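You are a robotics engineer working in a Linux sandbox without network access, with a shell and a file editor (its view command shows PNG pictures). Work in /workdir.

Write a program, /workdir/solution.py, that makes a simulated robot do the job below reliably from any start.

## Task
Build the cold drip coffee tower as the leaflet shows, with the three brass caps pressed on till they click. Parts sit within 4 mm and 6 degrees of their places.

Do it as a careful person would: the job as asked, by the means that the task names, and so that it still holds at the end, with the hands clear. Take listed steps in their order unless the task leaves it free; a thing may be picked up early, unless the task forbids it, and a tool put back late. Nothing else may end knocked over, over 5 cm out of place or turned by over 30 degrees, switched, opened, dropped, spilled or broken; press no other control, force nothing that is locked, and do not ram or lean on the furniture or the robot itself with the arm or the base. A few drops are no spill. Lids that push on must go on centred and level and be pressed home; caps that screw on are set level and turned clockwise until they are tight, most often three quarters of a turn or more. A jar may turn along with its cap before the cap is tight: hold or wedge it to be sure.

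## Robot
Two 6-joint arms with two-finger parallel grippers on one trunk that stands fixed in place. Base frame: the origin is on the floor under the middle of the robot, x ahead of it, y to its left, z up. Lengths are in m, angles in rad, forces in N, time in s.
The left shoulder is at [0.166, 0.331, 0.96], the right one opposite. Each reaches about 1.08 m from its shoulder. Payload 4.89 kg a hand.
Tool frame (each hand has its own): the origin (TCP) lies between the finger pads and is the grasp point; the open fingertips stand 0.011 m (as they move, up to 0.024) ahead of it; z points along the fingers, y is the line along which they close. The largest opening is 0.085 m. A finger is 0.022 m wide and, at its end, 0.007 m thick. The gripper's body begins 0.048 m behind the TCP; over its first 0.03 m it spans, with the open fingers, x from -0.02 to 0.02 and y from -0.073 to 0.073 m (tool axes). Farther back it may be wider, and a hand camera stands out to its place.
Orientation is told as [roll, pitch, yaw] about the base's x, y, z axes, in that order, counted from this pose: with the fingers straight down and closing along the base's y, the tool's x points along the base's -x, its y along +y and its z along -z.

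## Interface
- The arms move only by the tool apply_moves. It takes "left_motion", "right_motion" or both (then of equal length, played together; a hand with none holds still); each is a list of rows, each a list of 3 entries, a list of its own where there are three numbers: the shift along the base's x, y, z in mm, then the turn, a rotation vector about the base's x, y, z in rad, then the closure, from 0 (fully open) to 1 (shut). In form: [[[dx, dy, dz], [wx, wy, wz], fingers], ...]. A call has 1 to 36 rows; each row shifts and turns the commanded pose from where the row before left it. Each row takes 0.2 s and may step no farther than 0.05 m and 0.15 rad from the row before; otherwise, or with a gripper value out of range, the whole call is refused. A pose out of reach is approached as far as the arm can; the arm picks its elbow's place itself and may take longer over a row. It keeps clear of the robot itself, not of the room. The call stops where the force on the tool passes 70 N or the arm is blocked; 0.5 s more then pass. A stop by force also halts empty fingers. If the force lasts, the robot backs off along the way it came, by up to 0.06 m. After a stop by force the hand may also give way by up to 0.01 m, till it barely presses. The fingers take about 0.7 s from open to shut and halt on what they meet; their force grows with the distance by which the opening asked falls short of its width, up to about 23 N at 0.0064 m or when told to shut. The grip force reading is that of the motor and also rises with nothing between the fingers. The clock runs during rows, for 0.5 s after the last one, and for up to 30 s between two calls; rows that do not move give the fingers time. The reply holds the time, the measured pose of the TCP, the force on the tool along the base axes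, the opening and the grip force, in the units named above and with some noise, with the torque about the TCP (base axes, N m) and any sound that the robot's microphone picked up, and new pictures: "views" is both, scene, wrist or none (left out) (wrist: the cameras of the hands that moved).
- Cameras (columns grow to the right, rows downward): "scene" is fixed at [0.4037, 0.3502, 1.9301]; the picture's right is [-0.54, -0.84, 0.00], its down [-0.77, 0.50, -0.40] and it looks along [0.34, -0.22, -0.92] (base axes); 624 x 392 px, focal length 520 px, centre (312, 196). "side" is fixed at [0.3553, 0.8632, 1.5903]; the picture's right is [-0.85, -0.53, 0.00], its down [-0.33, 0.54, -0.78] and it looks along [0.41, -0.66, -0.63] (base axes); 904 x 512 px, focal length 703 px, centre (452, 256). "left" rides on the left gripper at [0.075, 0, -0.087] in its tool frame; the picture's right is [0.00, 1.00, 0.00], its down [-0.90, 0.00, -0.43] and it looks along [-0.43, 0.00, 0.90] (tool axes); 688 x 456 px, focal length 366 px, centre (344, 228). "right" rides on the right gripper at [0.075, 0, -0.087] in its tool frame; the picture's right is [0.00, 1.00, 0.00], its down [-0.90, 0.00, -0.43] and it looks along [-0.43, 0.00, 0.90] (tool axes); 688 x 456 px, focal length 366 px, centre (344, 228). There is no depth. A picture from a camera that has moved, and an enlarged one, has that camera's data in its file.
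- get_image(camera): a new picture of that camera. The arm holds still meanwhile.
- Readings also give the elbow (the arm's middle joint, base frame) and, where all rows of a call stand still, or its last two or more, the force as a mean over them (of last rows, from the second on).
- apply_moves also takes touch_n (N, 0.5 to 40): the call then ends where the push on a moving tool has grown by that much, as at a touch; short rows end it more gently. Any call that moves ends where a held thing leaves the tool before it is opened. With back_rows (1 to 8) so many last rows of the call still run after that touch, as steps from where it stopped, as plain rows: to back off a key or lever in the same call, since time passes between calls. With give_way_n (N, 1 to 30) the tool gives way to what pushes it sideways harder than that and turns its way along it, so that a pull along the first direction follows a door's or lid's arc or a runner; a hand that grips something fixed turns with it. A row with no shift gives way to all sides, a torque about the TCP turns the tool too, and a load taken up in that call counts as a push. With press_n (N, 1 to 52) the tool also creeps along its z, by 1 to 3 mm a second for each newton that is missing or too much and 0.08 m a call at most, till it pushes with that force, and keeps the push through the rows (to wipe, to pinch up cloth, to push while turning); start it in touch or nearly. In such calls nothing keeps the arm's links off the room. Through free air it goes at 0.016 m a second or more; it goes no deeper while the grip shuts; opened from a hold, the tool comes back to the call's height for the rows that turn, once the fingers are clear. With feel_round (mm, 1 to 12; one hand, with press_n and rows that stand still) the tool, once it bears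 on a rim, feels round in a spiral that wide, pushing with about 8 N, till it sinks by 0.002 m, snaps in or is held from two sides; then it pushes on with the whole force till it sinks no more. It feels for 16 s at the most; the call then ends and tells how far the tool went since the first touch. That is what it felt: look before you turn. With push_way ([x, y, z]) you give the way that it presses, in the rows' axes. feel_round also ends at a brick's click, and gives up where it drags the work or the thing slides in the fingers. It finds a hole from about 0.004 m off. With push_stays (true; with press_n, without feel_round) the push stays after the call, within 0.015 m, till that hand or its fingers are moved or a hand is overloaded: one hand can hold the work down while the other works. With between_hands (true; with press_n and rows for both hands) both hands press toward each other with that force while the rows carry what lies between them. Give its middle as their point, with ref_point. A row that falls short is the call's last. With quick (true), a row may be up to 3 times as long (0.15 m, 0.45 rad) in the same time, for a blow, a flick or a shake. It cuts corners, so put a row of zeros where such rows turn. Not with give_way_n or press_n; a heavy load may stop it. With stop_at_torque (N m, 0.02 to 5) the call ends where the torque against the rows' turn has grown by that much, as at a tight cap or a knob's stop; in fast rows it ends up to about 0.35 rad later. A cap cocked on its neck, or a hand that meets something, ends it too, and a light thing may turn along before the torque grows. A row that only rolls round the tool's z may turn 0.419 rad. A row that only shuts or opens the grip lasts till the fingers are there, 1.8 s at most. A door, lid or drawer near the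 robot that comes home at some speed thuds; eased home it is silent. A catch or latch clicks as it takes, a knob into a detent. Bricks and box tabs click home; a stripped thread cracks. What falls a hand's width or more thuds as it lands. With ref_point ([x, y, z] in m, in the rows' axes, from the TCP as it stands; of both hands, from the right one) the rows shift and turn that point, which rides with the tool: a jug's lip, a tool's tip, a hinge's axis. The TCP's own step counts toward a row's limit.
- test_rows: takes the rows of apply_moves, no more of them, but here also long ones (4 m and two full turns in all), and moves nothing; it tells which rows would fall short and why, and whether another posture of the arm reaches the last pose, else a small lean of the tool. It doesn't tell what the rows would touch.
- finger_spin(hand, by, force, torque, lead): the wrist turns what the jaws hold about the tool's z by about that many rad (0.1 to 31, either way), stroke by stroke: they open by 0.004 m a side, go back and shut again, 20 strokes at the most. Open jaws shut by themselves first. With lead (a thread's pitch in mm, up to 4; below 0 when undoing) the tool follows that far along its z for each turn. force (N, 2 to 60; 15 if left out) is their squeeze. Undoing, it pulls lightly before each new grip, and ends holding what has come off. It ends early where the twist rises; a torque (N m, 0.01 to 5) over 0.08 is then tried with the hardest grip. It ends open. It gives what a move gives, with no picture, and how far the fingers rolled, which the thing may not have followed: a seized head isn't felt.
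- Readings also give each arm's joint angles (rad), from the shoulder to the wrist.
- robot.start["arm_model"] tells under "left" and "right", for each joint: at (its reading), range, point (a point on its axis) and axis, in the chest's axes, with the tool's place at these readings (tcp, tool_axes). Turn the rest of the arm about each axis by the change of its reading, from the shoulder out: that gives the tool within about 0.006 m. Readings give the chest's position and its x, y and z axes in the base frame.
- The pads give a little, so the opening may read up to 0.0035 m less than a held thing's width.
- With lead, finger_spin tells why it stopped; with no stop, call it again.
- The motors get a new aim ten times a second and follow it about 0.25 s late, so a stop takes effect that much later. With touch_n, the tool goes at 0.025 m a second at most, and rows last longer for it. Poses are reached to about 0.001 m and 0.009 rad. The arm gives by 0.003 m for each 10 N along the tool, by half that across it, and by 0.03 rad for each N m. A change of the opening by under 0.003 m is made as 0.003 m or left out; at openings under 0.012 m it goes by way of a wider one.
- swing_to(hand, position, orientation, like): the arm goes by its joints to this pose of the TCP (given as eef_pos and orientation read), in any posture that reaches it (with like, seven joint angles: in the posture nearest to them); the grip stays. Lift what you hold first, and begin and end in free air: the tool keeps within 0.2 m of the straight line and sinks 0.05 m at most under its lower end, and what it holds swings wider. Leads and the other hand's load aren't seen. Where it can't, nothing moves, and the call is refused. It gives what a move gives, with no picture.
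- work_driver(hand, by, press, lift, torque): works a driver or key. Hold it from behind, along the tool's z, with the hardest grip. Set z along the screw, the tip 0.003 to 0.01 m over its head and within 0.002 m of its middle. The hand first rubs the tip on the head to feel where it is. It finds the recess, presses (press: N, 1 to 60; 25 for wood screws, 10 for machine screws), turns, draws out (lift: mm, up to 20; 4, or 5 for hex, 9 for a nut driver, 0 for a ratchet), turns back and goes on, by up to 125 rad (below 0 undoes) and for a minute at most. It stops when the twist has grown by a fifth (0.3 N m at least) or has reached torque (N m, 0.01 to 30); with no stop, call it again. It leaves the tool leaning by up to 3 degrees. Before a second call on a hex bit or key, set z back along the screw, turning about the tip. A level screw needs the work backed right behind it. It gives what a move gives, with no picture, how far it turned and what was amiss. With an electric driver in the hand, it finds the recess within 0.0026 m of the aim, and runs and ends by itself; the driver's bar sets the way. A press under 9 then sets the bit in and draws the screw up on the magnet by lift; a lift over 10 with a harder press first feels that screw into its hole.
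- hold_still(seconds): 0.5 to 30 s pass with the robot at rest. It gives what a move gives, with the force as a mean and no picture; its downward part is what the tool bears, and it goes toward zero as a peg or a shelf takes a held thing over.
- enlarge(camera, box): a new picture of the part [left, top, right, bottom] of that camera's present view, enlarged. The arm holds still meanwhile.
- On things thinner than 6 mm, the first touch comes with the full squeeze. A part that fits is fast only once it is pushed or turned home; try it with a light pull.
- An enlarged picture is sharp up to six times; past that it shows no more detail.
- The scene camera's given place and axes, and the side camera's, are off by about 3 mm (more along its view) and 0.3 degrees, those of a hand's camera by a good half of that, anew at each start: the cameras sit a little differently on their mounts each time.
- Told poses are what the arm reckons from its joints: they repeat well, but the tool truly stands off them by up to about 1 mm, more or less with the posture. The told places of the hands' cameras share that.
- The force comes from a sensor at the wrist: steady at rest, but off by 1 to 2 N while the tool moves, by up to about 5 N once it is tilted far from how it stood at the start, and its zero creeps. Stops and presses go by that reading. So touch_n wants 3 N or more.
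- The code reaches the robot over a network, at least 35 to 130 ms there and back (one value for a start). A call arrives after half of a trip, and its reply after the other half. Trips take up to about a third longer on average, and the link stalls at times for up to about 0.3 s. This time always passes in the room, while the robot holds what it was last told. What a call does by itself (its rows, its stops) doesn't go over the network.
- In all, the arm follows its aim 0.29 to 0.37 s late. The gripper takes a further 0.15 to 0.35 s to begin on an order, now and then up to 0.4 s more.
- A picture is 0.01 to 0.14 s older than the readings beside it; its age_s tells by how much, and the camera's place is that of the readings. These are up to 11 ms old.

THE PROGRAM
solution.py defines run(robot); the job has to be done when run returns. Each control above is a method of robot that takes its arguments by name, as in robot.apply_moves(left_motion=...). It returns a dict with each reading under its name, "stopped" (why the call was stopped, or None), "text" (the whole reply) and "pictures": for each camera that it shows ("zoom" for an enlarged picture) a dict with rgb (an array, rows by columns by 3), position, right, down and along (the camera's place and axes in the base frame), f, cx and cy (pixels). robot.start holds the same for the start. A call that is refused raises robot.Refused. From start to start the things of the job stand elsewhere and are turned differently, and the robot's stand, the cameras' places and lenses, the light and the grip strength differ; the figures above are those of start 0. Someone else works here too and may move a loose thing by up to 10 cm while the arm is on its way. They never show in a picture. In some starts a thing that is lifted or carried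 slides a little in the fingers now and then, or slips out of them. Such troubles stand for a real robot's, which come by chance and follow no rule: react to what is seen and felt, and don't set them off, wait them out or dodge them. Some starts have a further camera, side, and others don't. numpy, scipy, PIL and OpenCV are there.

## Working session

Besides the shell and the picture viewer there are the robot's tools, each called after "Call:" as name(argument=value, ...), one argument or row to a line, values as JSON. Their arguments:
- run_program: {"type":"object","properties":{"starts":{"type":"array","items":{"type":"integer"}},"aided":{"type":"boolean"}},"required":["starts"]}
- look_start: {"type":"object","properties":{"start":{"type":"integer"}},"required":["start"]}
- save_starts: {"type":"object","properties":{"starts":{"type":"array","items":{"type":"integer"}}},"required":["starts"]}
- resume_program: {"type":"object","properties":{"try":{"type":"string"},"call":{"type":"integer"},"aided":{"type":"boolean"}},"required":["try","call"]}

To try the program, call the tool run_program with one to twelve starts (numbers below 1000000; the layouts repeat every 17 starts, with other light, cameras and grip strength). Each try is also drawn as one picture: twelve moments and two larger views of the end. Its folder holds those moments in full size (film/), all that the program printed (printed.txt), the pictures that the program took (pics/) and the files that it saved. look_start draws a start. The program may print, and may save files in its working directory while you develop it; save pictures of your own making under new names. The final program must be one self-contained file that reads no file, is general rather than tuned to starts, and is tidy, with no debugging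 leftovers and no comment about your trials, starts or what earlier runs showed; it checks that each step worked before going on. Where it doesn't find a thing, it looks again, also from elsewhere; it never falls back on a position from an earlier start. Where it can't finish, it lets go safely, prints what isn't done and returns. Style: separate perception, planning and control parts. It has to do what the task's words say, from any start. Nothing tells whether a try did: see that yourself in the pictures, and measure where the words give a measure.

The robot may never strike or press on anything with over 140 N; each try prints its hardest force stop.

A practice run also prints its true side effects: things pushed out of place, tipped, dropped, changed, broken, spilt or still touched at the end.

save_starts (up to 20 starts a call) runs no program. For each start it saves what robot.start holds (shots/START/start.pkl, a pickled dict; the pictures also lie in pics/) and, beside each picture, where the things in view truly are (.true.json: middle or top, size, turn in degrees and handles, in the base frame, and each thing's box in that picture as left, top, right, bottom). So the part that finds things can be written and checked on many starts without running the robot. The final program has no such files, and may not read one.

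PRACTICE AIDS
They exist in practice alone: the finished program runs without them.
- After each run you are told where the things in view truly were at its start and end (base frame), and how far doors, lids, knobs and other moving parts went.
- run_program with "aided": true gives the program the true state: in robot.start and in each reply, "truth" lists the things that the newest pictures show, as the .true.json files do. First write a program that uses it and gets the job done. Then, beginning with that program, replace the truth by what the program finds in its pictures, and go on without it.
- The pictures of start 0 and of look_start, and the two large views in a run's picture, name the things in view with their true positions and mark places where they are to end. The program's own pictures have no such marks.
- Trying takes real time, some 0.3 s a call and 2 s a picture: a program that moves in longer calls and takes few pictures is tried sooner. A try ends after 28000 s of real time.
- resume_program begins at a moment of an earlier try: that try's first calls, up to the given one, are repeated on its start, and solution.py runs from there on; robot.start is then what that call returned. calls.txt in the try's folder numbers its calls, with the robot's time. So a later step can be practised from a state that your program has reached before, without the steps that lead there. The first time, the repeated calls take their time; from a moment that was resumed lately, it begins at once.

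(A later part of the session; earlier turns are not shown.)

```bash
cd /workdir; cat src/f_planning.py
```

```text
# ============================================================================
# Planning
# ============================================================================

ROOMY = 25 * MM
PAD_MARGIN, HAND_MARGIN, ARM_MARGIN = 1.2 * MM, 1 * MM, 8 * MM
# By how much the open fingers stand wider than the thing between them, and the cost of that.
SLACKS = {22 * MM: 0.0, 12 * MM: 0.5, 6 * MM: 1.5}


def gaps(things, balls):
    """The gap between each ball and the nearest thing or the table, cut off where it is roomy."""
    centres, radii = balls[..., :3].reshape(-1, 3), balls[..., 3].ravel()
    distance = centres[:, 2] - TABLE_HEIGHT
    for size in (radii < 16 * MM, radii >= 16 * MM):
        within = radii[size].max(initial=0) + ROOMY
        distance[size] = np.minimum(distance[size], distance_to(things, centres[size], within))
    return np.minimum(distance - radii, ROOMY).reshape(balls.shape[:-1])


def spare_room(arm, joints, opening, things):
    """For each set of joint angles, the room beyond the margins: at the pads, and at the rest of the arm."""
    spare, reached = np.full((len(joints), 2), -1.0), ~np.isnan(joints[:, 0])
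    if reached.any():
        hand, links = placed_balls(arm.poses(joints[reached]), hand_balls(opening)), arm.balls(joints[reached])
        camera, forearm = hand[:, -3:-2], links[:, :-4]
        folded = norm(camera[..., :3] - forearm[..., :3]) - camera[..., 3] - forearm[..., 3]
        at_hand, at_links = gaps(things, hand), np.minimum(gaps(things, links).min(1), folded.min(1) - 10 * MM)
        spare[reached, 0] = at_hand[:, :PAD_BALLS].min(1) - PAD_MARGIN
        spare[reached, 1] = np.minimum(at_hand[:, PAD_BALLS:].min(1) - HAND_MARGIN, at_links - ARM_MARGIN)
    return spare


def strain(joints, spare):
    """A cost for postures near the arm's limits and in tight places; endless where they are ruled out."""
    elbow, wrist, roll = joints[:, 2], np.abs(joints[:, 4]), np.abs(joints[:, 5])
    posture = 2 * np.maximum([0.65 - elbow, np.abs(wrist - np.pi / 2) - 0.8, roll - 2.6], 0).sum(0) + 0.1 * roll
    tightness = np.sum([2 * MM, 8 * MM] / (np.maximum(spare, 0) + 1.5 * MM), 1)
    return np.where(spare.min(1) > 0, posture + tightness, np.inf)


@dataclass(eq=False)
class Grip:
    """A way to hold a thing: the tool's pose in the thing's frame, and the width between the pads."""
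    hold: np.ndarray
    width: float
    cost: float = 0.0


# Where round things are gripped: the radius there, and heights over the foot, the best first.
BANDS = {"long post": (11.5, (90, 70, 110, 125)), "short post": (11.5, (70, 55, 90)), "carafe": (27, (72, 76)),
         "funnel": (28, (33, 36)), "chamber": (27.5, (66, 72)), "sieve": (28, (56, 58.5)),
         "spreader": (7.8, (19, 21)), "cap": (11, (12, 15)), "globe": (26.8, (116, 118)),
         "stopper": (29, (13, 15.5)), "needle": (10, (110, 112.5, 115))}
TILTS = np.array([0, 12, 22, 30, 38, 45, 52, 60, 68, 76, 90, 105, 120, 135, 150, 180]) * DEG


def pinch(contact, width, tilt, bite):
    """The tool that pinches along y at the contact's pose, tilted about y, with its tips `bite` beyond it."""
    return contact @ turn(-Y * tilt) @ frame(rotation=FINGERS_DOWN) @ frame(Z * (bite - fingertip(width)))


def round_grips(kind, fine):
    radius, heights = BANDS[kind]
    tilts, bites = (steps(150, 4) * DEG, (7, 3.5)) if fine else (np.r_[TILTS, -TILTS[1:-1]], (16, 10, 5.5))
    for (rank, height), tilt, bite in itertools.product(enumerate(heights), tilts, bites):
        hold = pinch(frame(Z * height * MM), 2 * radius * MM, tilt, bite * MM)
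        sights = carry(inverse(hold @ CAMERA_MOUNT), [(0, 0, 0), (0, 0, -35 * MM)])
        unseen = np.sum(np.abs(np.arctan2(sights[:, 1], sights[:, 2])) > 28 * DEG)
        yield Grip(hold, 2 * radius * MM, 0.15 * rank + 4 / bite + 0.5 * unseen + 0.7 * abs(tilt - 25 * DEG) ** 0.5)


def end_grips(kind):
    """One pad goes on the thing's foot, the other one on its top."""
    shape = SHAPES[kind]
    for side, aside, bite in itertools.product((1, -1), (0, 5, -5), (8, 5.5, 3.5)):
        contact = frame(shape.middle) @ turn(X * side * np.pi / 2) @ frame(X * aside * MM)
        yield Grip(pinch(contact, shape.high[2], 0, bite * MM), shape.high[2], 1 + 4 / bite + 0.1 * abs(aside))


def plate_grips():
    """One finger goes into the middle hole, the other one on the edge."""
    board = SHAPES["plate"].solids[0]
    for side, half_turn, tilt in itertools.product(range(4), (0, np.pi), steps(32, 4) * DEG):
        finger = 11 * MM / np.cos(tilt) + board.half[2] * abs(np.tan(tilt))
        width = board.half[1] - np.sqrt(board.holes[0, 2] ** 2 - finger ** 2)
        contact = turn(Z * side * np.pi / 2) @ upright((0, width / 2 - board.half[1], board.half[2]), half_turn)
        for bite in (12, 4):
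            yield Grip(pinch(contact, width, tilt, bite * MM), width, 6 / bite + 5 * abs(tilt))


@cache
def grips_of(kind, manner="usual"):
    """The usual, the fine or the endwise grips in which nothing but the pads' faces touches the thing."""
    if manner == "endwise":
        candidates = end_grips(kind) if kind in ("cap", "spreader", "stopper") else []
    else:
        candidates = plate_grips() if kind == "plate" else round_grips(kind, manner == "fine")
    grips = []
    for grip in candidates:
        balls = placed_balls(grip.hold[None], hand_balls(grip.width))[0]
        room = SHAPES[kind].distance(balls[:, :3], 60 * MM) - balls[:, 3]
        faces = grid(steps(11, 1.375) * MM, [-grip.width / 2, grip.width / 2], fingertip(grip.width) - np.r_[0:37:2] * MM)
        pressed_in = -SHAPES[kind].distance(carry(grip.hold, faces), 1 * MM).min()
        if pressed_in < 0.45 * MM and room[PAD_BALLS:].min() > 3.5 * MM:
            grips.append(grip)
    return grips


@dataclass
class Access:
    """How a hand gets at a thing: its pose there, and the shifts by which it leaves, empty and loaded."""
    tool: np.ndarray
    opening: float
    empty_way: np.ndarray
    loaded_way: np.ndarray


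class Site:
    """The ways in which one arm can hold a thing at one pose, by grip and by spin about the thing's axis."""

    def __init__(self, arm, thing, others, grips, rise=0.0, step=15):
        self.arm, self.thing, self.others, self.rise, self.accesses = arm, thing, others, rise, {}
        spins = np.array([turn(Z * spin) for spin in np.arange(0, 1 if thing.kind == "plate" else 360, step) * DEG])
        tools = thing.pose @ spins @ np.array([grip.hold for grip in grips])[:, None]
        joints = arm.joints(tools.reshape(-1, 4, 4))
        joints[tools[..., 2, 2].ravel() > 0.3] = np.nan
        costs = [strain(batch, spare_room(arm, batch, grips[0].width, others))
                 for batch in np.array_split(joints, len(joints) // 3000 + 1)]
        self.grips, self.tools, self.costs = grips, tools, np.concatenate(costs).reshape(tools.shape[:2])

    def narrowed(self):
        """Drops the grips that are ruled out; None if all are."""
        kept = np.flatnonzero(np.isfinite(self.costs.min(1)))
        self.grips, self.tools, self.costs = [self.grips[k] for k in kept], self.tools[kept], self.costs[kept]
        return self if len(kept) else None

    def along(self, tool, shifts, opening, things):
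        joints = self.arm.joints(np.array([shifted(tool, shift) for shift in shifts]))
        spare = spare_room(self.arm, joints, opening, things)
        jumps = np.r_[False, np.abs(np.diff(joints, axis=0)).max(1) > 0.5]
        return np.where(jumps, np.inf, strain(joints, spare))

    def empty_way(self, tool, width):
        """The cost, the opening and the shift of the best straight way out for the open hand."""
        back, ways = -tool[:3, 2], []
        itself = self.thing.shape.distance
        directions = [back, unit(back + Z), Z, unit(back * [1, 1, 0] + 0.05 * Z)]
        for (rank, direction), slack in itertools.product(enumerate(directions), SLACKS):
            opening, shifts = min(width + slack, FULL_OPENING), np.outer(np.linspace(0, 0.1, 15), direction)
            balls = placed_balls(np.array([inverse(self.thing.pose) @ shifted(tool, shift) for shift in shifts]),
                                 hand_balls(opening))
            room = (itself(balls[..., :3].reshape(-1, 3), 60 * MM).reshape(len(shifts), -1) - balls[..., 3]).min(1)
            costs = np.where(room > 2 * MM, self.along(tool, shifts, opening, self.others), np.inf)
            costs = np.maximum.accumulate(costs) + 12 * (0.1 - norm(shifts)) + 0.3 * rank + SLACKS[slack]
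            end = int(np.argmin(np.where(room > 8 * MM, costs, np.inf)[7:])) + 7
            ways.append((costs[end], opening, shifts[end]))
            if costs[end] < 2 + SLACKS[slack]:
                break
        return min(ways, key=lambda way: way[0])

    def loaded_way(self, tool, width):
        """The cost and the shift of a straight way out that brings the held thing clear of the others."""
        skin = carry(self.thing.pose, self.thing.shape.skin)
        lengths = np.arange(0, 0.15, 0.006)
        sideways = [] if self.rise else [unit(-tool[:3, 2] * [1, 1, 0] + 0.04 * Z)]
        for direction in [Z] + sideways:
            shifts = np.outer(lengths, direction)
            room = distance_to(self.others, (skin + shifts[:, None]).reshape(-1, 3), ROOMY).reshape(len(shifts), -1).min(1)
            costs = np.where(room > min(room[0], 0) - 1.5 * MM, self.along(tool, shifts, width, self.others), np.inf)
            costs = np.maximum.accumulate(costs) + 80 * np.maximum(18 * MM - room, 0)
            costs += 50 * np.maximum(max(self.rise, 20 * MM) + 16 * MM - lengths, 0) + lengths
            end = int(np.argmin(np.where((room > 5 * MM) & (lengths > self.rise), costs, np.inf)))
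            if end:
                return costs[end], shifts[end]
        return np.inf, None

    def settle(self, index):
        """The access by a grip's cheapest spin; None while that spin's cost is still being raised to its true one."""
        key = index, int(np.argmin(self.costs[index]))
        if key in self.accesses:
            return self.accesses[key]
        tool, width = self.tools[key], self.grips[index].width
        cost, loaded = self.loaded_way(tool, width)
        if np.isfinite(cost):
            empty_cost, opening, empty = self.empty_way(tool, width)
            cost, self.accesses[key] = (cost + empty_cost) / 2, Access(tool, opening, empty, loaded)
        self.costs[key] = max(cost - 0.4, self.costs[key])
        return None


def common_grip(sites, limit=np.inf):
    """The cheapest grip that suits all the sites, as (cost, grip, accesses); None if none is under the limit."""
    own = np.array([grip.cost for grip in sites[0].grips])
    while True:
        totals = own + sum(site.costs.min(1) for site in sites)
        index = int(np.argmin(totals))
        if not totals[index] < limit:
            return None
        accesses = [site.settle(index) for site in sites]
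        if None not in accesses:
            return totals[index], sites[0].grips[index], accesses


@dataclass
class Transfer:
    """One arm takes a thing to a pose; `depth` is how far the thing goes into or onto something there."""
    arm: Arm
    grip: Grip
    pick: Access
    target: np.ndarray
    depth: float
    cost: float


def parking_places(kind, others, count=5):
    """Poses, with their depths, in which a thing can be put down for a while."""
    world = World()
    world.things = others
    for slot in world.free_slots(kind):
        depth = RACK_DEPTHS.get(kind, 0) * MM
        yield from ((slot @ turn(Z * yaw), depth) for yaw in np.arange(0, 360, 90 if kind == "plate" else 360) * DEG)
    spots = grid(np.arange(0.66, 0.9, 0.02), np.arange(-0.5, 0.5, 0.02), [TABLE_HEIGHT])
    columns = (spots[:, None] + np.outer([0.008, 0.03, 0.06, 0.16, 0.28], Z)).reshape(-1, 3)
    room = distance_to(others, columns, 0.2).reshape(len(spots), -1).min(1)
    breadth = norm(SHAPES[kind].hull[:, :2]).max()
    merits = np.where((room > breadth + 30 * MM) & (spots[:, 0] > TABLE_EDGE + breadth + 30 * MM),
                      np.minimum(room, breadth + 0.09) - 0.15 * np.abs(spots[:, 1]), -np.inf)
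    for _ in range(count):
        if np.isfinite(merits.max()):
            spot = spots[np.argmax(merits)]
            merits[norm(spots - spot) < 0.11] = -np.inf
            for rest, yaws in TABLE_RESTS.get(kind, {}).items():
                yield from ((upright(spot, yaw * DEG) @ rest_pose(kind, rest), 0.0) for yaw in yaws)


RACK_DEPTHS = {"globe": 34, "chamber": 45, "funnel": 18, "needle": 100, "long post": 15, "short post": 15}
TABLE_RESTS = {"cap": {"lying": (180, 135, 225, 90, 270)}, "plate": {"upright": (0, 90, 180, 270)},
               **{kind: {"upright": (0,)} for kind in ("carafe", "sieve", "spreader", "stopper", "long post", "short post")}}
ARMS = [Arm(hand) for hand in HANDS]
# Ever wider searches for a way to pick a thing up: arms, manners of grip, the step in spin, and a surcharge.
SEARCHES = [(ARMS, ("usual",), 15, 0), (ARMS, ("endwise", "fine"), 5, 0),
            ([Arm(hand, flipped=True) for hand in HANDS], ("endwise", "fine"), 5, 6)]
GOOD_TRANSFER, REGRIP_SAVING = 6.0, 2.0


def pick_sites(thing, others, search=SEARCHES[0]):
    arms, manners, step, _ = search
    sites = [Site(arm, thing, others, grips_of(thing.kind, manner), step=step).narrowed()
             for arm in arms for manner in manners if grips_of(thing.kind, manner)]
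    return sorted(filter(None, sites), key=lambda site: site.costs.min())


def pick_cost(thing, others):
    """How hard it is to pick the thing up at all."""
    best = np.inf
    for search in SEARCHES:
        for site in pick_sites(thing, others, search) if best > GOOD_TRANSFER + search[3] else []:
            best = min(best, (common_grip([site], best) or [np.inf])[0] + search[3])
    return best


def best_transfer(picks, target, others, depth, limit=np.inf):
    """The cheapest transfer from one of the sites to the target pose."""
    best = None
    for pick in picks:
        if pick.costs.min() < limit:
            found = common_grip([pick, Site(pick.arm, Thing(pick.thing.kind, target), others, pick.grips, depth)], limit)
            if found:
                limit, grip, (access, _) = found
                best = Transfer(pick.arm, grip, access, target, depth, limit)
    return best


def plan_transfers(thing, others, target, depth, later=None):
    """The transfers that bring a thing to its target: straight there, or else by way of a parking place.

    With `later`, the things that will stand about when its turn comes, it is parked now in any case.
    """
    best, least = [], np.inf
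    for search in SEARCHES:
        surcharge = search[3]
        picks = pick_sites(thing, others, search) if least > GOOD_TRANSFER + surcharge + 1 else []
        picks = [site for site in picks if common_grip([site], least - surcharge)]
        direct = None if later else best_transfer(picks, target, others, depth, least - surcharge)
        if direct:
            best, least = [direct], direct.cost + surcharge
        for pose, sunk in parking_places(thing.kind, later or others) if picks and least > GOOD_TRANSFER else []:
            limit, regrip = least - surcharge + REGRIP_SAVING, pick_sites(Thing(thing.kind, pose), later or others)
            second = best_transfer(regrip, target, later or others, depth, limit)
            first = second and best_transfer(picks, pose, others, sunk, limit - second.cost)
            if first:
                best, least = [first, second], first.cost + second.cost + surcharge - REGRIP_SAVING
                if second.cost < GOOD_TRANSFER:
                    break
    return best


class Router:
    """Finds an arm's way through free air, as corners in joint space."""

    CLEAR, LEVERS = 18 * MM, np.array([0.9, 0.9, 0.6, 0.35, 0.3, 0.18])

    def __init__(self, arm, things, opening, load=np.zeros((0, 3))):
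        self.arm, self.things, self.opening = arm, things, opening
        self.load = np.c_[load, np.zeros(len(load))]

    def room(self, joints):
        load = gaps(self.things, placed_balls(self.arm.poses(joints), self.load))
        return np.minimum(spare_room(self.arm, joints, self.opening, self.things).min(1), load.min(1, initial=ROOMY))

    def is_clear(self, joints, ends, rooms):
        """Whether each posture has room enough; near the ends it needs hardly more than they have."""
        poses, apart = self.arm.poses(joints), norm((joints[:, None] - ends) * self.LEVERS)
        needed = np.minimum((np.minimum(rooms, 0.6 * rooms) - 1 * MM + 0.12 * apart).min(1), self.CLEAR - ARM_MARGIN)
        return (self.room(joints) > needed) & (poses[:, 0, 3] > 0.33) & (poses[:, 2, 3] < 1.45)

    def detours(self, ends, count):
        """Postures above and before the two ends, and so many by chance about the way between them."""
        chance = np.random.default_rng(count)
        shifts = grid([0, -0.06, -0.16], [0], [0, 0.03, 0.07, 0.12, 0.18, 0.27])[1:]
        shares = np.r_[np.repeat([0, 1], len(shifts)), np.clip(chance.uniform(-0.4, 1.4, count), 0, 1)]
        poses = self.arm.poses(ends[0] + shares[:, None] * (ends[1] - ends[0]))
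        strays = chance.uniform((-0.3, -0.2, -0.05), (0.05, 0.2, 0.35), (count, 3)) * chance.uniform(0.1, 1, (count, 1))
        poses[:, :3, 3] += np.vstack([shifts, shifts, strays])
        joints = self.arm.joints(poses)
        return joints[~np.isnan(joints[:, 0])]

    def route(self, start, goal):
        ends = np.array([start, goal])
        rooms = self.room(ends)
        for count in (0, 30, 90):
            detours = self.detours(ends, count)
            corners = np.vstack([ends, detours[self.is_clear(detours, ends, rooms)]])
            lengths, clear = norm((corners[:, None] - corners) * self.LEVERS) + 0.1, set()
            while True:
                onward, path = dijkstra(lengths, indices=1, return_predecessors=True)[1], [0]
                while onward[path[-1]] >= 0:
                    path.append(onward[path[-1]])
                if path[-1] != 1:
                    break
                for leg in sorted(set(zip(path, path[1:])) - clear, key=min):
                    joints = np.linspace(*corners[list(leg)], int(lengths[leg] / (12 * MM)))
                    if not all(self.is_clear(part, ends, rooms).all() for part in (joints[3::6], joints)):
                        lengths[leg] = lengths[leg[::-1]] = np.inf
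                        break
                    clear.add(leg)
                else:
                    return corners[path]
        return None


def plan_looks(things, points, distances):
    """Arms and their joint angles from which the hand's camera sees the points, the best first."""
    aim, looks = points.mean(0), []
    slants = [(0, 0)] + list(itertools.product((20, 38, 55, 70), range(0, 360, 30)))
    for (slant, bearing), distance in itertools.product(slants, distances):
        sight = upright(aim, bearing * DEG) @ turn(Y * (np.pi - slant * DEG)) @ frame(-Z * distance)
        tools = np.array([sight @ turn(Z * roll) @ turn(-X * 8 * DEG) for roll in np.arange(0, 360, 45) * DEG])
        looks.append((sight[:3, 3], 0.3 * abs(slant - 25) * DEG + distance, tools @ inverse(CAMERA_MOUNT)))
    options = []
    for arm in ARMS:
        joints = arm.joints(np.vstack([tools for _, _, tools in looks]))
        costs = strain(joints, spare_room(arm, joints, FULL_OPENING, things) - 8 * MM).reshape(len(looks), -1)
        for (eye, cost, _), rolls, postures in zip(looks, costs, joints.reshape(len(looks), -1, 6)):
            seen = in_sight(eye, points, things).mean() if np.isfinite(rolls.min()) else 0
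            if seen:
                options.append((cost + 0.2 * rolls.min() - 3 * seen, arm, postures[np.argmin(rolls)]))
    return [option[1:] for option in sorted(options, key=lambda option: option[0])]
```

```bash
cd /workdir; cat src/g_control.py src/h_job.py; cat dev/dbg.py dev/rp.py dev/build.py dev/worlds.py
```

```text
# ============================================================================
# Control
# ============================================================================

class Trouble(Exception):
    """Something didn't go as planned; the job takes stock and tries again."""


MOST_ROWS, ROW_SHIFT, ROW_TURN = 36, 0.044, 0.13


def eased(length):
    """Shares of a way that would take `length` rows at full speed, with a gentle start and end."""
    for count in itertools.count(1):
        speeds = np.minimum(np.minimum(np.arange(count), np.arange(count)[::-1]) / 2.5 + 0.2, 1)
        if speeds.sum() >= length:
            return np.cumsum(speeds) / speeds.sum()


def straight(start, end, pace=1.0):
    length = max(norm(end[:3, 3] - start[:3, 3]) / ROW_SHIFT, norm(turn_between(start, end)) / ROW_TURN)
    return [blend(start, end, share) for share in eased(length / pace)]


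def swept(arm, start, end, pace):
    """The tool's poses, row by row, while the joints go evenly from start to end."""
    joints = np.linspace(start, end, 60)
    poses = arm.poses(joints)
    turns = Rotation.from_matrix(poses[1:, :3, :3] @ poses[:-1, :3, :3].transpose(0, 2, 1)).magnitude()
    rows = np.max([norm(np.diff(poses[:, :3, 3], axis=0)) / ROW_SHIFT, turns / ROW_TURN,
                   np.abs(np.diff(joints, axis=0)).max(1) / 0.2], 0)
    marks = np.r_[0, np.cumsum(rows + 1e-9)]
    shares = np.interp(eased(marks[-1] / pace) * marks[-1], marks, np.linspace(0, 1, len(marks)))
    return list(arm.poses(start + shares[:, None] * (end - start)))


class Body:
    """The robot: its readings, its moves and its pictures."""

    def __init__(self, robot):
        self.robot, self.reading = robot, robot.start
        self.closures = {hand: 1 - min(self.opening(hand) / FULL_OPENING, 1) for hand in HANDS}
        self.mounts, self.greys = dict.fromkeys(HANDS, CAMERA_MOUNT), {}

    def tool(self, hand):
        rotation = Rotation.from_euler("xyz", self.reading[f"{hand}_orientation"]).as_matrix()
        return frame(self.reading[f"{hand}_eef_pos"], rotation @ FINGERS_DOWN)

    def joints(self, hand):
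        return np.delete(self.reading[f"{hand}_joint angles"], 2)

    def arm(self, hand):
        return Arm(hand, bool(self.joints(hand)[4] < 0))

    def opening(self, hand):
        return self.reading[f"{hand}_grip_width"]

    def call(self, control, **arguments):
        try:
            reply = getattr(self.robot, control)(**arguments)
        except self.robot.Refused as refusal:
            raise Trouble(f"the robot refused a move ({refusal})") from None
        self.reading = {**self.reading, **reply}
        return reply

    def follow(self, paths, **options):
        """Leads each hand through its poses, one a row; tells why the move was stopped, if it was."""
        count = max(map(len, paths.values()))
        for rows in np.array_split(np.arange(count), -(-count // MOST_ROWS)):
            motions = {}
            for hand, path in paths.items():
                poses = [self.tool(hand)] + [path[min(row, len(path) - 1)] for row in rows]
                motions[f"{hand}_motion"] = [
                    [((after - before)[:3, 3] / MM).tolist(), turn_between(before, after).tolist(), self.closures[hand]]
                    for before, after in zip(poses, poses[1:])]
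            stopped = self.call("apply_moves", **motions, **options)["stopped"]
            if stopped:
                return stopped
        return None

    def go(self, paths, **options):
        """Like follow, for moves that must arrive."""
        stopped = self.follow(paths, **options)
        for hand, path in paths.items():
            if stopped or norm((self.tool(hand) - path[-1])[:3, 3]) > 6 * MM:
                raise Trouble(f"the {hand} hand didn't arrive ({stopped})")

    def move(self, hand, pose, pace=0.5):
        self.go({hand: straight(self.tool(hand), pose, pace)})

    def feel_along(self, hand, pose, force):
        """Goes slowly straight to a pose, and gives up at a touch."""
        start = self.tool(hand)
        count = int(norm((pose - start)[:3, 3]) / (4.5 * MM)) + 2
        self.go({hand: [blend(start, pose, share) for share in np.linspace(0, 1, count)[1:]]}, touch_n=force)

    def travel(self, arm, corners, pace):
        path = []
        for start, end in zip(corners, corners[1:]):
            leg = swept(arm, start, end, pace)
            if path and len(path + leg) > MOST_ROWS:
                self.go({arm.hand: path})
                path = []
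            path += leg
        self.go({arm.hand: path})

    def stand(self, hand, rows=1, **options):
        return self.call("apply_moves", **{f"{hand}_motion": [[[0, 0, 0], [0, 0, 0], self.closures[hand]]] * rows}, **options)

    def set_fingers(self, hand, opening):
        closure = float(np.clip(1 - opening / FULL_OPENING, 0, 1))
        if abs(closure - self.closures[hand]) > 0.01:
            self.closures[hand] = closure
            self.stand(hand)

    def seen_tool(self, hand, picture):
        """The tool's pose for a picture of its camera, whose axes are told more finely than the tool's own."""
        axes = np.c_[picture["right"], picture["down"], picture["along"]] @ CAMERA_MOUNT[:3, :3].T
        return frame(self.tool(hand)[:3, 3], Rotation.from_matrix(axes).as_matrix())

    def hand_balls(self, hand, tool):
        return placed_balls(tool[None], hand_balls(min(round(self.opening(hand), 3), FULL_OPENING)))[0]

    def look(self, hand):
        """A view from a hand's camera, and the tool's pose in it."""
        picture = self.stand(hand, views="wrist")["pictures"][hand]
        tool = self.seen_tool(hand, picture)
        return View(picture, tool @ self.mounts[hand], self.hand_balls(hand, tool)[:-3], self.greys.get(hand)), tool

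    def overlook(self):
        """A view from the fixed camera."""
        picture = self.call("get_image", camera="scene")["pictures"]["scene"]
        camera = frame(picture["position"], np.c_[picture["right"], picture["down"], picture["along"]])
        balls = [self.hand_balls(hand, self.tool(hand)) for hand in HANDS]
        balls += [self.arm(hand).balls(self.joints(hand)[None])[0] for hand in HANDS]
        return View(picture, camera, np.vstack(balls), self.greys.get("scene"))


# ============================================================================
# The job
# ============================================================================

def pointing_down(x, y, z, tilt=0.0):
    return frame((x, y, z)) @ turn(-Y * tilt) @ frame(rotation=FINGERS_DOWN)


WAITING = {"left": pointing_down(0.45, 0.6, 1.1), "right": pointing_down(0.45, -0.6, 1.1)}
OVERVIEWS = [{"left": pointing_down(0.7, 0.46, 1.08), "right": pointing_down(0.7, -0.42, 1.08)},
             {"left": pointing_down(0.72, 0.2, 1.08), "right": pointing_down(0.72, -0.16, 1.08)},
             {"left": pointing_down(0.85, 0.22, 1.08, 0.15), "right": pointing_down(0.87, -0.4, 1.06, 0.15)},
             {"left": pointing_down(0.6, 0.36, 1.02, 0.5), "right": pointing_down(0.62, -0.26, 1.0, 0.55)}]


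@dataclass
class Load:
    """A thing in a hand."""
    thing: Thing
    arm: Arm
    grip: Grip


class Job:
    def __init__(self, robot):
        self.body, self.world = Body(robot), World()
        self.built, self.load = {}, None

    # --- Getting about

    def reach(self, arm, joints, opening):
        """Brings an arm to these joint angles, round all that is known, with the other one out of its way."""
        for hand in HANDS:
            if hand != arm.hand and norm((self.body.tool(hand) - WAITING[hand])[:3, 3]) > 20 * MM:
                self.travel(Arm(hand), Arm(hand).joints(WAITING[hand][None])[0], self.body.opening(hand))
        self.travel(arm, joints, opening)

    def travel(self, arm, joints, opening):
        if self.load and self.load.arm == arm:
            skin = carry(inverse(self.load.grip.hold), self.load.thing.shape.skin)
            router, pace = Router(arm, self.world.without(self.load.thing), opening, skin), 0.75
        else:
            router, pace = Router(arm, self.world.things, opening), 1.0
            self.body.set_fingers(arm.hand, opening)
        corners = router.route(self.body.joints(arm.hand), joints)
        if corners is None:
            raise Trouble(f"no free way for the {arm.hand} hand")
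        self.body.travel(arm, corners, pace)

    def look_at(self, points, distances):
        """A view of the points from wherever they show best; None if they can't be seen."""
        for arm, joints in plan_looks(self.world.things, points, distances)[:1]:
            self.reach(arm, joints, FULL_OPENING)
            return self.body.look(arm.hand)[0]
        return None

    # --- Finding things

    def survey(self):
        body, shots = self.body, {hand: [] for hand in HANDS}
        for poses in [WAITING] + OVERVIEWS:
            body.go({hand: straight(body.tool(hand), poses[hand]) for hand in HANDS})
            if poses is WAITING:
                overview = body.overlook()
            for hand in HANDS:
                shots[hand].append(body.look(hand))
        views = []
        for hand in HANDS:
            body.mounts[hand] = calibrate_mount([view for view, _ in shots[hand][:3]])
            own = [view.taken_from(tool @ body.mounts[hand], view.blockers) for view, tool in shots[hand][1:]]
            body.greys[hand] = table_grey(own, TABLE_HEIGHT)
            for view in own:
                view.grey = body.greys[hand]
            views += own
        overview.grey = body.greys["scene"] = table_grey([overview], TABLE_HEIGHT)
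        self.search(views, [overview])

    def search(self, views, far_views=(), near=None):
        """Looks into the views, then at doubtful sightings and unseen places, till nothing is missing."""
        places = grid(np.arange(0.62, 1.14, 0.02), np.arange(-0.6, 0.62, 0.02), [TABLE_HEIGHT + 12 * MM])
        hopes = np.ones(len(places)) if near is None else 0.02 + np.exp(-(norm(places[:, :2] - near[:2]) / 0.13) ** 2)
        checked, doubtful = [], []
        for _ in range(16):
            finder = Finder(self.world, views, list(far_views))
            doubtful = [sighting.thing for kind in self.world.missing() if views for sighting in finder.find(kind)]
            if not self.world.missing():
                return
            unchecked = [thing for thing in doubtful if all(norm(thing.middle - done) > 15 * MM for done in checked)]
            if unchecked:
                checked.append(unchecked[0].middle)
                points = np.vstack(list(body_points(unchecked[0]).values()))
                view = self.look_at(points, np.array([0.15, 0.2, 0.28]) + unchecked[0].shape.radius)
            else:
                hopes[distance_to(self.world.things, places, 10 * MM) < 8 * MM] = 0
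                for view in views:
                    hopes[view.sees(places, self.world.things) & (norm(places - view.eye) < 0.55)] *= 0.01
                close = norm(places[:, None] - places) < 0.07
                aimed = close[np.argmax(close @ hopes)] & (hopes > 0.1 * hopes.max())
                hopes[aimed] *= 0.4
                view = self.look_at(places[aimed], (0.22, 0.3))
            views = views + [view] * bool(view)
        raise Trouble(f"not found: {', '.join(self.world.missing())}")

    def lose(self, thing, why):
        self.world.things.remove(thing)
        self.lost_at = thing.middle
        raise Trouble(f"the {thing.kind} {why}")

    # --- Picking up

    def pick(self, thing, transfer):
        arm, access, hand = transfer.arm, transfer.pick, transfer.arm.hand
        others, planned = self.world.without(thing), thing.pose
        self.reach(arm, arm.joints(shifted(access.tool, access.empty_way)[None])[0], access.opening)

        sighting = confirm(thing, [self.body.look(hand)[0]], others)
        if sighting.merit < 0.2:
            self.lose(thing, "isn't where it was")
        thing.pose = sighting.thing.pose
        motion = thing.pose @ inverse(planned)
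        if norm(thing.middle - carry(planned, thing.shape.middle)) > 5 * MM or norm(turn_between(planned, thing.pose)) > 8 * DEG:
            return False
        tool = motion @ access.tool
        self.body.move(hand, shifted(tool, 0.8 * access.empty_way))
        self.body.feel_along(hand, tool, 7)

        view, tool = self.body.look(hand)
        fit = EdgeFitter([thing], [view], others).fit(Freedom.level(thing.middle, 1.2, 0, 0.5))
        self.body.set_fingers(hand, 0)
        if abs(self.body.opening(hand) - transfer.grip.width + 1 * MM) > 4 * MM:
            self.body.set_fingers(hand, access.opening)
            self.body.move(hand, shifted(tool, access.empty_way))
            self.lose(thing, "wasn't between the fingers")
        hold = inverse(fit.motion @ thing.pose) @ tool
        centred = frame(Y * (carry(inverse(transfer.grip.hold), thing.shape.middle) - carry(inverse(hold), thing.shape.middle)))
        self.load = Load(thing, arm, Grip(hold @ inverse(centred), transfer.grip.width))
        self.body.move(hand, shifted(self.body.tool(hand), access.loaded_way), 0.35)
        self.inspect_load()
        return True

    def inspect_load(self):
        """Measures how the thing sits in the hand, and returns the view."""
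        load = self.load
        view, tool = self.body.look(load.arm.hand)
        load.thing.pose = tool @ inverse(load.grip.hold)
        fit = fit_in_hand(load.thing, tool, view, self.world.without(load.thing))
        load.thing.pose = fit.motion @ load.thing.pose
        load.grip = Grip(inverse(load.thing.pose) @ tool, load.grip.width)
        return view

    # --- Putting down

    def inspect_tower(self, view, step):
        """Corrects the places of the tower as a whole and then of the parts that are to bear the next one."""
        tower, target = list(self.built.values()), step.target(self.built)
        near = [part for part in tower if part.shape.high[2] + part.position[2] > target[2, 3] - 40 * MM]
        fit = EdgeFitter(near, [view], self.world.without(*near)).fit(Freedom.level(target[:3, 3], 1.5, 0, 0.3))
        for part in tower:
            part.pose = fit.motion @ part.pose
        for name in step.bearers:
            part = self.built[name]
            fit = EdgeFitter([part], [view], self.world.without(part)).fit(Freedom.level(target[:3, 3], 0.6, 0))
            part.pose = fit.motion @ part.pose

    def aligned(self, target):
        """The tool's pose, turned no more than needed, that brings the held thing to the target."""
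        tool, hold = self.body.tool(self.load.arm.hand), self.load.grip.hold
        if self.load.thing.kind != "plate":
            off = inverse(target) @ tool @ inverse(hold)
            target = target @ turn(Z * np.arctan2(off[1, 0] - off[0, 1], off[0, 0] + off[1, 1]))
        return target @ hold

    def lower(self, tool, depth):
        """Lowers the hand to the tool's pose till it touches; tells how far above that pose it stopped."""
        hand = self.load.arm.hand
        heights = [self.body.tool(hand)[2, 3] - tool[2, 3]]
        while heights[-1] > -7 * MM:
            delicate = heights[-1] < 7 * MM or heights[-1] > depth - 6 * MM
            heights.append(heights[-1] - (1.3 if delicate else 4) * MM)
        self.body.follow({hand: [shifted(tool, Z * height) for height in heights]}, touch_n=5)
        return self.body.tool(hand)[2, 3] - tool[2, 3]

    def put(self, target, depth, step=None):
        load = self.load
        thing, arm, hand, others = load.thing, load.arm, load.arm.hand, self.world.without(load.thing)
        found = common_grip([Site(arm, Thing(thing.kind, target), others, [load.grip], depth, step=5)])
        if not found:
            raise Trouble(f"the {thing.kind} can't be put in as it is held")
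        access = found[2][0]
        self.reach(arm, arm.joints(shifted(access.tool, access.loaded_way)[None])[0], load.grip.width)
        for attempt in range(4):
            for _ in range(2):
                view = self.inspect_load()
                if step:
                    self.inspect_tower(view, step)
                    target = step.target(self.built)
                tool = self.aligned(target)
                self.body.move(hand, shifted(tool, Z * (depth + 6 * MM)), 0.3)
            height = self.lower(tool, depth)
            if thing.kind == "cap" and step and height < 10 * MM:
                for force in (12, 20, 28, 36):
                    reply = self.body.stand(hand, 5, press_n=force, push_way=[0, 0, -1])
                    if "click" in reply["text"]:
                        break
                break
            if height < 2.5 * MM:
                break
            self.body.move(hand, shifted(self.body.tool(hand), Z * (depth + 12 * MM - height)), 0.3)
        else:
            raise Trouble(f"the {thing.kind} doesn't go in")
        thing.pose, self.load = self.body.tool(hand) @ inverse(load.grip.hold), None
        thing.pose = target @ turn(Z * 0)
        self.body.set_fingers(hand, access.opening)
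        self.body.move(hand, shifted(self.body.tool(hand), access.empty_way), 0.4)
        view = self.body.look(hand)[0]
        fit = EdgeFitter([thing], [view], others).fit(Freedom.level(thing.middle, 1.0, 0, 0.3 * (thing.kind == "plate")))
        thing.pose = fit.motion @ thing.pose

    # --- The leaflet

    def fit_part(self, step):
        for _ in range(8):
            if self.world.missing():
                self.search([], near=self.lost_at)
            target = step.target(self.built)
            thing = min(self.world.all(step.kind, placed=False), key=lambda each: each.middle[0])
            plan = plan_transfers(thing, self.world.without(thing), target, step.depth * MM)
            if not plan:
                raise Trouble(f"no way to fit the {step.name}")
            try:
                if not self.pick(thing, plan[0]):
                    continue
            except Trouble as trouble:
                print(trouble)
                if self.load:
                    raise
                continue
            self.put(plan[0].target, plan[0].depth, step if len(plan) == 1 else None)
            if len(plan) == 1:
                thing.placed, self.built[step.name] = True, thing
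                return

    def clear_the_way(self, steps):
        """Parks the parts that would be hard to get at once the tower has grown."""
        built, loose = dict(self.built), [thing for thing in self.world.things if not thing.placed]
        for step in steps:
            target = step.target(built)
            thing = min((each for each in loose if each.kind == step.kind), key=lambda each: each.middle[0])
            loose.remove(thing)
            later = loose + list(built.values())
            if norm((thing.middle - built["base"].middle)[:2]) < 0.3 and step.kind != "plate":
                cost = pick_cost(thing, later)
                if cost > GOOD_TRANSFER - 1 and pick_cost(thing, self.world.without(thing)) < cost - 1:
                    for _ in range(3):
                        plan = plan_transfers(thing, self.world.without(thing), target, step.depth * MM, later)
                        if plan and self.pick(thing, plan[0]):
                            self.put(plan[0].target, plan[0].depth)
                            break
            built[step.name] = Thing(step.kind, target)

    def build(self):
        self.survey()
        base = self.built["base"] = self.world.all("base")[0]
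        base.placed = True
        steps = leaflet_steps(base)
        for index, step in enumerate(steps):
            if index == 2:
                self.clear_the_way(steps[index:])
            self.fit_part(step)
        for hand in HANDS:
            self.travel(Arm(hand), Arm(hand).joints(WAITING[hand][None])[0], FULL_OPENING)


def run(robot):
    try:
        Job(robot).build()
    except Trouble as trouble:
        print(f"Not done: {trouble}")
# ---- development wrapper (never part of the final file)
import time, pickle, traceback, os, re
_L=open('log.txt','w'); _S=dict(n=0,truth=None,t=0,job=None,recs=[],t0=time.time(),c0=time.process_time())
np.set_printoptions(precision=1,suppress=True,linewidth=200)
def log(*a): print(*a,file=_L,flush=True)
_NAMES={'tower base':'base','tower plate':'plate','drip funnel':'funnel','coffee chamber':'chamber','filter sieve':'sieve','drip spreader':'spreader','water globe':'globe','globe stopper':'stopper'}
def _wrap(cls,name,before=None,after=None):
    f=getattr(cls,name) if cls else globals()[name]
    def g(*a,**k):
        if before: before(*a,**k)
        r=f(*a,**k)
        if after: after(r,*a,**k)
        return r
    setattr(cls,name,g) if cls else globals().__setitem__(name,g)
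def _call(r,self,control,**k):
    _S['n']+=1; _S['t']=r.get('t',_S['t'])
    for c,pic in r.get('pictures',{}).items(): _S['truth']=r.get('truth'); _S[c]=_S.get(c,0)+1; pic['name']='%s%d'%(c,_S[c])
    if control in('get_image','enlarge','test_rows'): return
    h='left' if 'left_motion' in k else 'right'
    extra={a:b for a,b in r.items() if not re.match('left|right|chest|t$|text|pictures|stopped|truth',a)}
    if r['stopped'] or extra or 'press_n' in k: log('    #%d t=%.0f'%(_S['n'],_S['t']),{a:b for a,b in k.items() if 'motion' not in a},'|',r['stopped'],extra,'F',r.get(h+'_force'),'z %.1f'%(r[h+'_eef_pos'][2]/MM))
_wrap(Body,'call',after=_call)
def _true(th):
    T=_S['truth']; T=T['things'] if isinstance(T,dict) else T or []
    c=[t for t in T if _NAMES.get(t['name'],t['name'])==th.kind]
    if not c: return ''
    t=min(c,key=lambda t:norm(np.array(t['centre'])-th.middle)); 
    return 'err %s tilt %s'%((th.middle-t['centre'])/MM,t['tilt'])
def _fit(r,self,freedom,*a,**k):
    if _S['job'].built and len(self.views)==1:
        p=self.parts[-1]; q=p.moved(r.motion); v=self.views[0]
        log('      fit',v.picture.get('name'),p.kind,len(self.parts),'d',(carry(r.motion,freedom.pivot)-freedom.pivot)/MM,'w',turn_between(np.eye(4),r.motion)/DEG,'sup %.2f n %d'%(r.support,r.seen),'lean %.1f'%(lean_of(q.pose)/DEG),_true(q))
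        _S['recs'].append(dict(name=v.picture.get('name'),camera=v.camera,blockers=v.blockers,grey=v.grey,parts=[(t.kind,t.pose) for t in self.parts],others=[(t.kind,t.pose) for t in self.others],motion=r.motion,freedom=(freedom.twists,freedom.pivot)))
_wrap(EdgeFitter,'fit',after=_fit)
def _tilt(g):
    z=g.hold[:3,2]; x=g.hold[:3,0]; return 'E' if abs(g.hold[2,1])>.9 else round(np.degrees(np.arctan2(-x[2],-z[2])))
def _desc(p): return '+'.join(f'{x.arm.hand[0]}{"F"*x.arm.flipped}{_tilt(x.grip)}/h{x.grip.hold[2,3]/MM:.0f}/{x.cost:.1f}' for x in p) or 'FAIL'
_wrap(None,'plan_transfers',after=lambda r,th,*a,**k: log('  plan',th.kind,th.middle/MM,_desc(r)))
def _step(self,step):
    log('STEP',step.name,'#%d t=%.0f real=%.0f cpu=%.0f'%(_S['n'],_S['t'],time.time()-_S['t0'],time.process_time()-_S['c0']))
    pickle.dump(dict(things=[(t.kind,t.pose,t.placed) for t in self.world.things],built={k:self.world.things.index(v) for k,v in self.built.items() if v in self.world.things},mounts=self.body.mounts,greys=self.body.greys,closures=self.body.closures),open('state%03d.pkl'%_S['n'],'wb'))
    pickle.dump(_S['recs'],open('recs.pkl','wb'))
_wrap(Job,'fit_part',before=_step)
_wrap(Job,'lower',after=lambda r,self,*a,**k: log('    lowered to %.1f'%(r/MM),'lateral',(self.body.tool(self.load.arm.hand)-a[0])[:2,3]/MM))
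_wrap(Job,'look_at',after=lambda r,self,p,*a,**k: log('  look',p.mean(0)/MM,len(p),r and (r.picture['name'],r.eye/MM),self.world.missing()))
_wrap(Body,'set_fingers',after=lambda r,self,h,o: o==0 and log('    shut #%d'%_S['n'],self.opening(h)/MM,self.reading[h+'_grasp_force']))
_wrap(Trouble,'__init__',before=lambda self,*a: log('  !! #%d'%_S['n'],*a))
_wrap(Job,'__init__',after=lambda r,self,robot: _S.update(job=self))
RESUME=None
def _resume(self):
    s=pickle.load(open(RESUME,'rb')); self.world.things=[Thing(*t) for t in s['things']]
    self.built.update({k:self.world.things[i] for k,i in s['built'].items()}); self.body.mounts,self.body.greys,self.body.closures=s['mounts'],s['greys'],s['closures']
_run=run
def run(robot):
    if RESUME:
        Job.survey=_resume; f=Job.fit_part; Job.fit_part=lambda self,step: step.name in self.built or f(self,step); Job.clear_the_way=lambda *a: None
    try: _run(robot)
    except Exception: traceback.print_exc(limit=-4); traceback.print_exc(file=_L)
    log('END #%d t=%.0f real=%.0f cpu=%.0f'%(_S['n'],_S['t'],time.time()-_S['t0'],time.process_time()-_S['c0']))
    pickle.dump(_S['recs'],open('recs.pkl','wb'))
    print('built',len(_S['job'].built)-1,'t=%.0f'%_S['t'])
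"""helpers to replay a run offline"""
from data import *; from viz import draw
import os
def picfile(run,name):
    import re; c,k=re.match(r'([a-z]+)(\d+)',name).groups()
    fs=sorted(glob.glob(f'/workdir/runs/{run}/pics/*_{c}.png'),key=lambda f:int(os.path.basename(f).split('_')[0])); fs=[f for f in fs if not os.path.basename(f).startswith('000_')]
    return fs[int(k)-1]
def state(run,n):
    s=pickle.load(open(f'/workdir/runs/{run}/state{n:03d}.pkl','rb')); w=World(); w.things=[Thing(*t) for t in s['things']]
    return w,{k:w.things[i] for k,i in s['built'].items()},s
def recs(run): return pickle.load(open(f'/workdir/runs/{run}/recs.pkl','rb'))
def view_of(run,r): return View(load(picfile(run,r['name'])),r['camera'],r['blockers'],r['grey'])
def things(l): return [Thing(*t) for t in l]
def show(run,names,out='/tmp/o.png',cols=3,scale=0.7):
    from mont import mont; mont([picfile(run,n) for n in names],out,cols,scale,1.3)
import glob,sys
src=''.join(open(f).read() for f in sorted(glob.glob('/workdir/src/*.py')))
open('/workdir/dev/sol.py','w').write(src)
extra=''.join('\n\n'+open(f).read() for f in sys.argv[1:])
open('/workdir/solution.py','w').write(src.rstrip('\n')+'\n'+extra) if (len(sys.argv)>1 or 'def run(' in src) else None
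from data import *
EXTRA={4:[(0.778,-0.148)],6:[(1.011,-0.088)],8:[(0.817,-0.166)],12:[(0.856,-0.245)],16:[(0.811,-0.056),(0.875,-0.056)]}
def world(s):
    w=World(); w.things=[Thing(k,p) for k,p in pickle.load(open(f'/workdir/dev/world{s}.pkl','rb'))]
    for k in list(w.missing()):
        if k=='cap':
            for xy in EXTRA.get(s,[]): w.things.append(Thing('cap',upright((*xy,0.74),s*1.3)@rest_pose('cap','lying')))
        else: w.things+=[t for t in truth(s) if t.kind==k][:1]
    return w
```

```bash
cd /workdir; sed -n '/STEP short post/,$p' runs/014_start4/log.txt | cut -c1-200; ls runs/014_start4 runs/014_start4/film
```

```text
STEP short post 1 #235 t=488 real=724 cpu=27
  plan short post [774.8 430.8 816. ] l45/h76/1.7
      fit left48 short post 1 d [ 0.4 -0.3  0. ] w [0. 0. 0.] sup 0.76 n 194 lean 0.0 err [0.2 0.5 0. ] tilt 0
      fit left49 short post 1 d [ 0.5 -0.1  0. ] w [0. 0. 0.] sup 0.61 n 148 lean 0.0 err [0.7 0.4 0. ] tilt 0
    shut #243 22.4 28.6
      fit left50 short post 1 d [0.  0.  0.2] w [ 0.  0. -0.] sup 0.43 n 110 lean 0.3 err [ 0.8  0.7 35.5] tilt 0
      fit left50 short post 1 d [ -0.3   0.  -13.3] w [ 0.1 -0.6  0. ] sup 0.49 n 134 lean 0.3 err [ 0.5  0.7 22.1] tilt 0
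      fit left51 short post 1 d [-0.2  0.2 -1.2] w [ 0.5 -1.3  0. ] sup 0.39 n 142 lean 1.2 err [ 3.5 -1.1 22.9] tilt 5
      fit left51 short post 1 d [-0.8  0.3 -6.7] w [ 0.4 -2.4  0. ] sup 0.42 n 152 lean 2.4 err [ 3.3 -1.1 17.5] tilt 5
      fit left51 spreader 7 d [ 2.3 -1.5  0. ] w [ 0.   0.  -0.1] sup 0.23 n 66 lean 0.0 err [-0.1 -0.1 -0.5] tilt 0
      fit left51 long post 1 d [-0.5  0.   0. ] w [0. 0. 0.] sup 0.18 n 38 lean 0.0 err [-1.5  1.3  0. ] tilt 1
      fit left52 short post 1 d [-0.5  0.  -0.1] w [ 0.3 -0.   0. ] sup 0.43 n 146 lean 0.4 err [ 4.4 -1.3 23.1] tilt 6
      fit left52 short post 1 d [-1.4  0.1 -5.1] w [ 0.2 -1.3  0. ] sup 0.38 n 159 lean 1.7 err [ 3.9 -1.3 18. ] tilt 6
      fit left52 spreader 7 d [ 0.7 -2.6  0. ] w [0.  0.  0.2] sup 0.44 n 52 lean 0.0 err [ 0.5 -1.  -0.5] tilt 0
      fit left52 long post 1 d [-0.8 -0.3  0. ] w [0. 0. 0.] sup 0.12 n 25 lean 0.0 err [-2.6 -0.7  0. ] tilt 2
    #251 t=522 {'touch_n': 5} | stopped in row 5 (left hand): the force on the tool changed by as much as was asked; the commanded pose now lies on the row's line, as far along as the tool got {} F [0
    lowered to 24.2 lateral [-0.1 -0.5]
      fit left53 short post 1 d [-0.4  0.1  0.5] w [ 0.2  0.8 -0. ] sup 0.37 n 142 lean 1.3 err [ 4.9 -1.  22.5] tilt 9
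      fit left53 short post 1 d [-1.2  0.1 -7.7] w [ 0.1 -1.6 -0. ] sup 0.36 n 166 lean 1.2 err [ 5.  -1.1 14.3] tilt 9
      fit left53 spreader 7 d [-1.   0.7  0. ] w [ 0.   0.  -0.1] sup 0.44 n 54 lean 0.0 err [ 0.6 -1.1 -0.5] tilt 0
      fit left53 long post 1 d [-0.1 -0.2  0. ] w [0. 0. 0.] sup 0.29 n 29 lean 0.0 err [-2.7 -0.2  0. ] tilt 1
      fit left54 short post 1 d [-0.4  0.1  0.2] w [ 0.2  0.4 -0. ] sup 0.41 n 138 lean 0.5 err [ 4.5 -0.9 23.4] tilt 8
      fit left54 short post 1 d [-0.6  0.2 -4.1] w [ 0.3  0.9 -0. ] sup 0.38 n 158 lean 0.9 err [ 4.1 -0.7 19.1] tilt 8
      fit left54 spreader 7 d [-0.3  2.8  0. ] w [0.  0.  0.2] sup 0.30 n 53 lean 0.0 err [ 0.1 -0.5 -0.5] tilt 0
      fit left54 long post 1 d [ 0.4 -0.1  0. ] w [0. 0. 0.] sup 0.21 n 28 lean 0.0 err [-2.6  0.5  0. ] tilt 1
    #257 t=529 {'touch_n': 5} | stopped in row 6 (left hand): the force on the tool changed by as much as was asked; the commanded pose now lies on the row's line, as far along as the tool got {} F [0
    lowered to 23.9 lateral [0.3 0.1]
      fit left55 short post 1 d [-0.7 -0.1  0.4] w [-0.3  1.8  0. ] sup 0.40 n 132 lean 2.2 err [ 4.3 -0.3 23.3] tilt 9
      fit left55 short post 1 d [ 0.6 -0.1 -1.5] w [-0.   4.7  0. ] sup 0.48 n 134 lean 5.1 err [ 4.7 -0.1 21.6] tilt 9
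      fit left55 spreader 7 d [-1.6  0.6  0. ] w [0.  0.  0.2] sup 0.40 n 45 lean 0.0 err [-0.7 -0.2 -0.5] tilt 0
      fit left55 long post 1 d [ 0.4 -0.5  0. ] w [0. 0. 0.] sup 0.28 n 20 lean 0.0 err [-2.8  0.6  0. ] tilt 0
      fit left56 short post 1 d [-0.1  0.   0.1] w [ 0.1  0.3 -0. ] sup 0.50 n 133 lean 0.3 err [ 2.1 -0.6 22.7] tilt 5
      fit left56 short post 1 d [-0.2  0.  -1. ] w [ 0.1 -0.1 -0. ] sup 0.48 n 136 lean 0.0 err [ 2.1 -0.6 21.6] tilt 5
      fit left56 spreader 7 d [3.2 0.1 0. ] w [ 0.   0.  -0.1] sup 0.33 n 44 lean 0.0 err [-0.4 -0.  -0.5] tilt 0
      fit left56 long post 1 d [-0.2 -0.3  0. ] w [0. 0. 0.] sup 0.35 n 20 lean 0.0 err [-2.8  0.4  0. ] tilt 2
    #263 t=537 {'touch_n': 5} | stopped in row 6 (left hand): the force on the tool changed by as much as was asked; the commanded pose now lies on the row's line, as far along as the tool got {} F [-
    lowered to 23.8 lateral [0.5 0.3]
      fit left57 short post 1 d [-0.5  0.2 -1. ] w [ 0.3  0.6 -0. ] sup 0.43 n 136 lean 0.8 err [ 3.7 -0.6 21.3] tilt 7
      fit left57 short post 1 d [-0.3  0.1 -2.4] w [ 0.2  0.3 -0. ] sup 0.48 n 138 lean 0.6 err [ 3.9 -0.7 19.9] tilt 7
      fit left57 spreader 7 d [2.1 1.4 0. ] w [0. 0. 0.] sup 0.27 n 48 lean 0.0 err [ 1.7  0.3 -0.5] tilt 0
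      fit left57 long post 1 d [ 0.1 -0.1  0. ] w [0. 0. 0.] sup 0.21 n 28 lean 0.0 err [-0.6  0.6  0. ] tilt 3
      fit left58 short post 1 d [-0.2  0.  -0.5] w [ 0.2  0.1 -0. ] sup 0.48 n 135 lean 0.6 err [ 3.2 -0.2 20.4] tilt 7
      fit left58 short post 1 d [-0.1 -0.  -0.9] w [ 0.1  0.  -0. ] sup 0.49 n 134 lean 0.5 err [ 3.4 -0.3 20. ] tilt 7
      fit left58 spreader 7 d [0.3 0.6 0. ] w [0.  0.  0.1] sup 0.22 n 41 lean 0.0 err [ 0.9  0.8 -0.5] tilt 0
      fit left58 long post 1 d [-0.2 -0.2  0. ] w [0. 0. 0.] sup 0.17 n 21 lean 0.0 err [-1.4 -0.   0. ] tilt 3
    #269 t=544 {'touch_n': 5} | stopped in row 5 (left hand): the force on the tool changed by as much as was asked; the commanded pose now lies on the row's line, as far along as the tool got {} F [-
    lowered to 22.3 lateral [0.8 0. ]
  !! #270 the short post doesn't go in
END #270 t=545 real=848 cpu=28
runs/014_start4:
calls.txt
film
film.png
log.txt
pics
printed.txt
recs.pkl
solution.py
state019.pkl
state038.pkl
state057.pkl
state076.pkl
state093.pkl
state128.pkl
state146.pkl
state165.pkl
state216.pkl
state235.pkl

runs/014_start4/film:
00_0s.png
01_21s.png
02_60s.png
03_86s.png
04_110s.png
05_152s.png
06_190s.png
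07_237s.png
08_295s.png
09_365s.png
10_458s.png
11_545s.png
```

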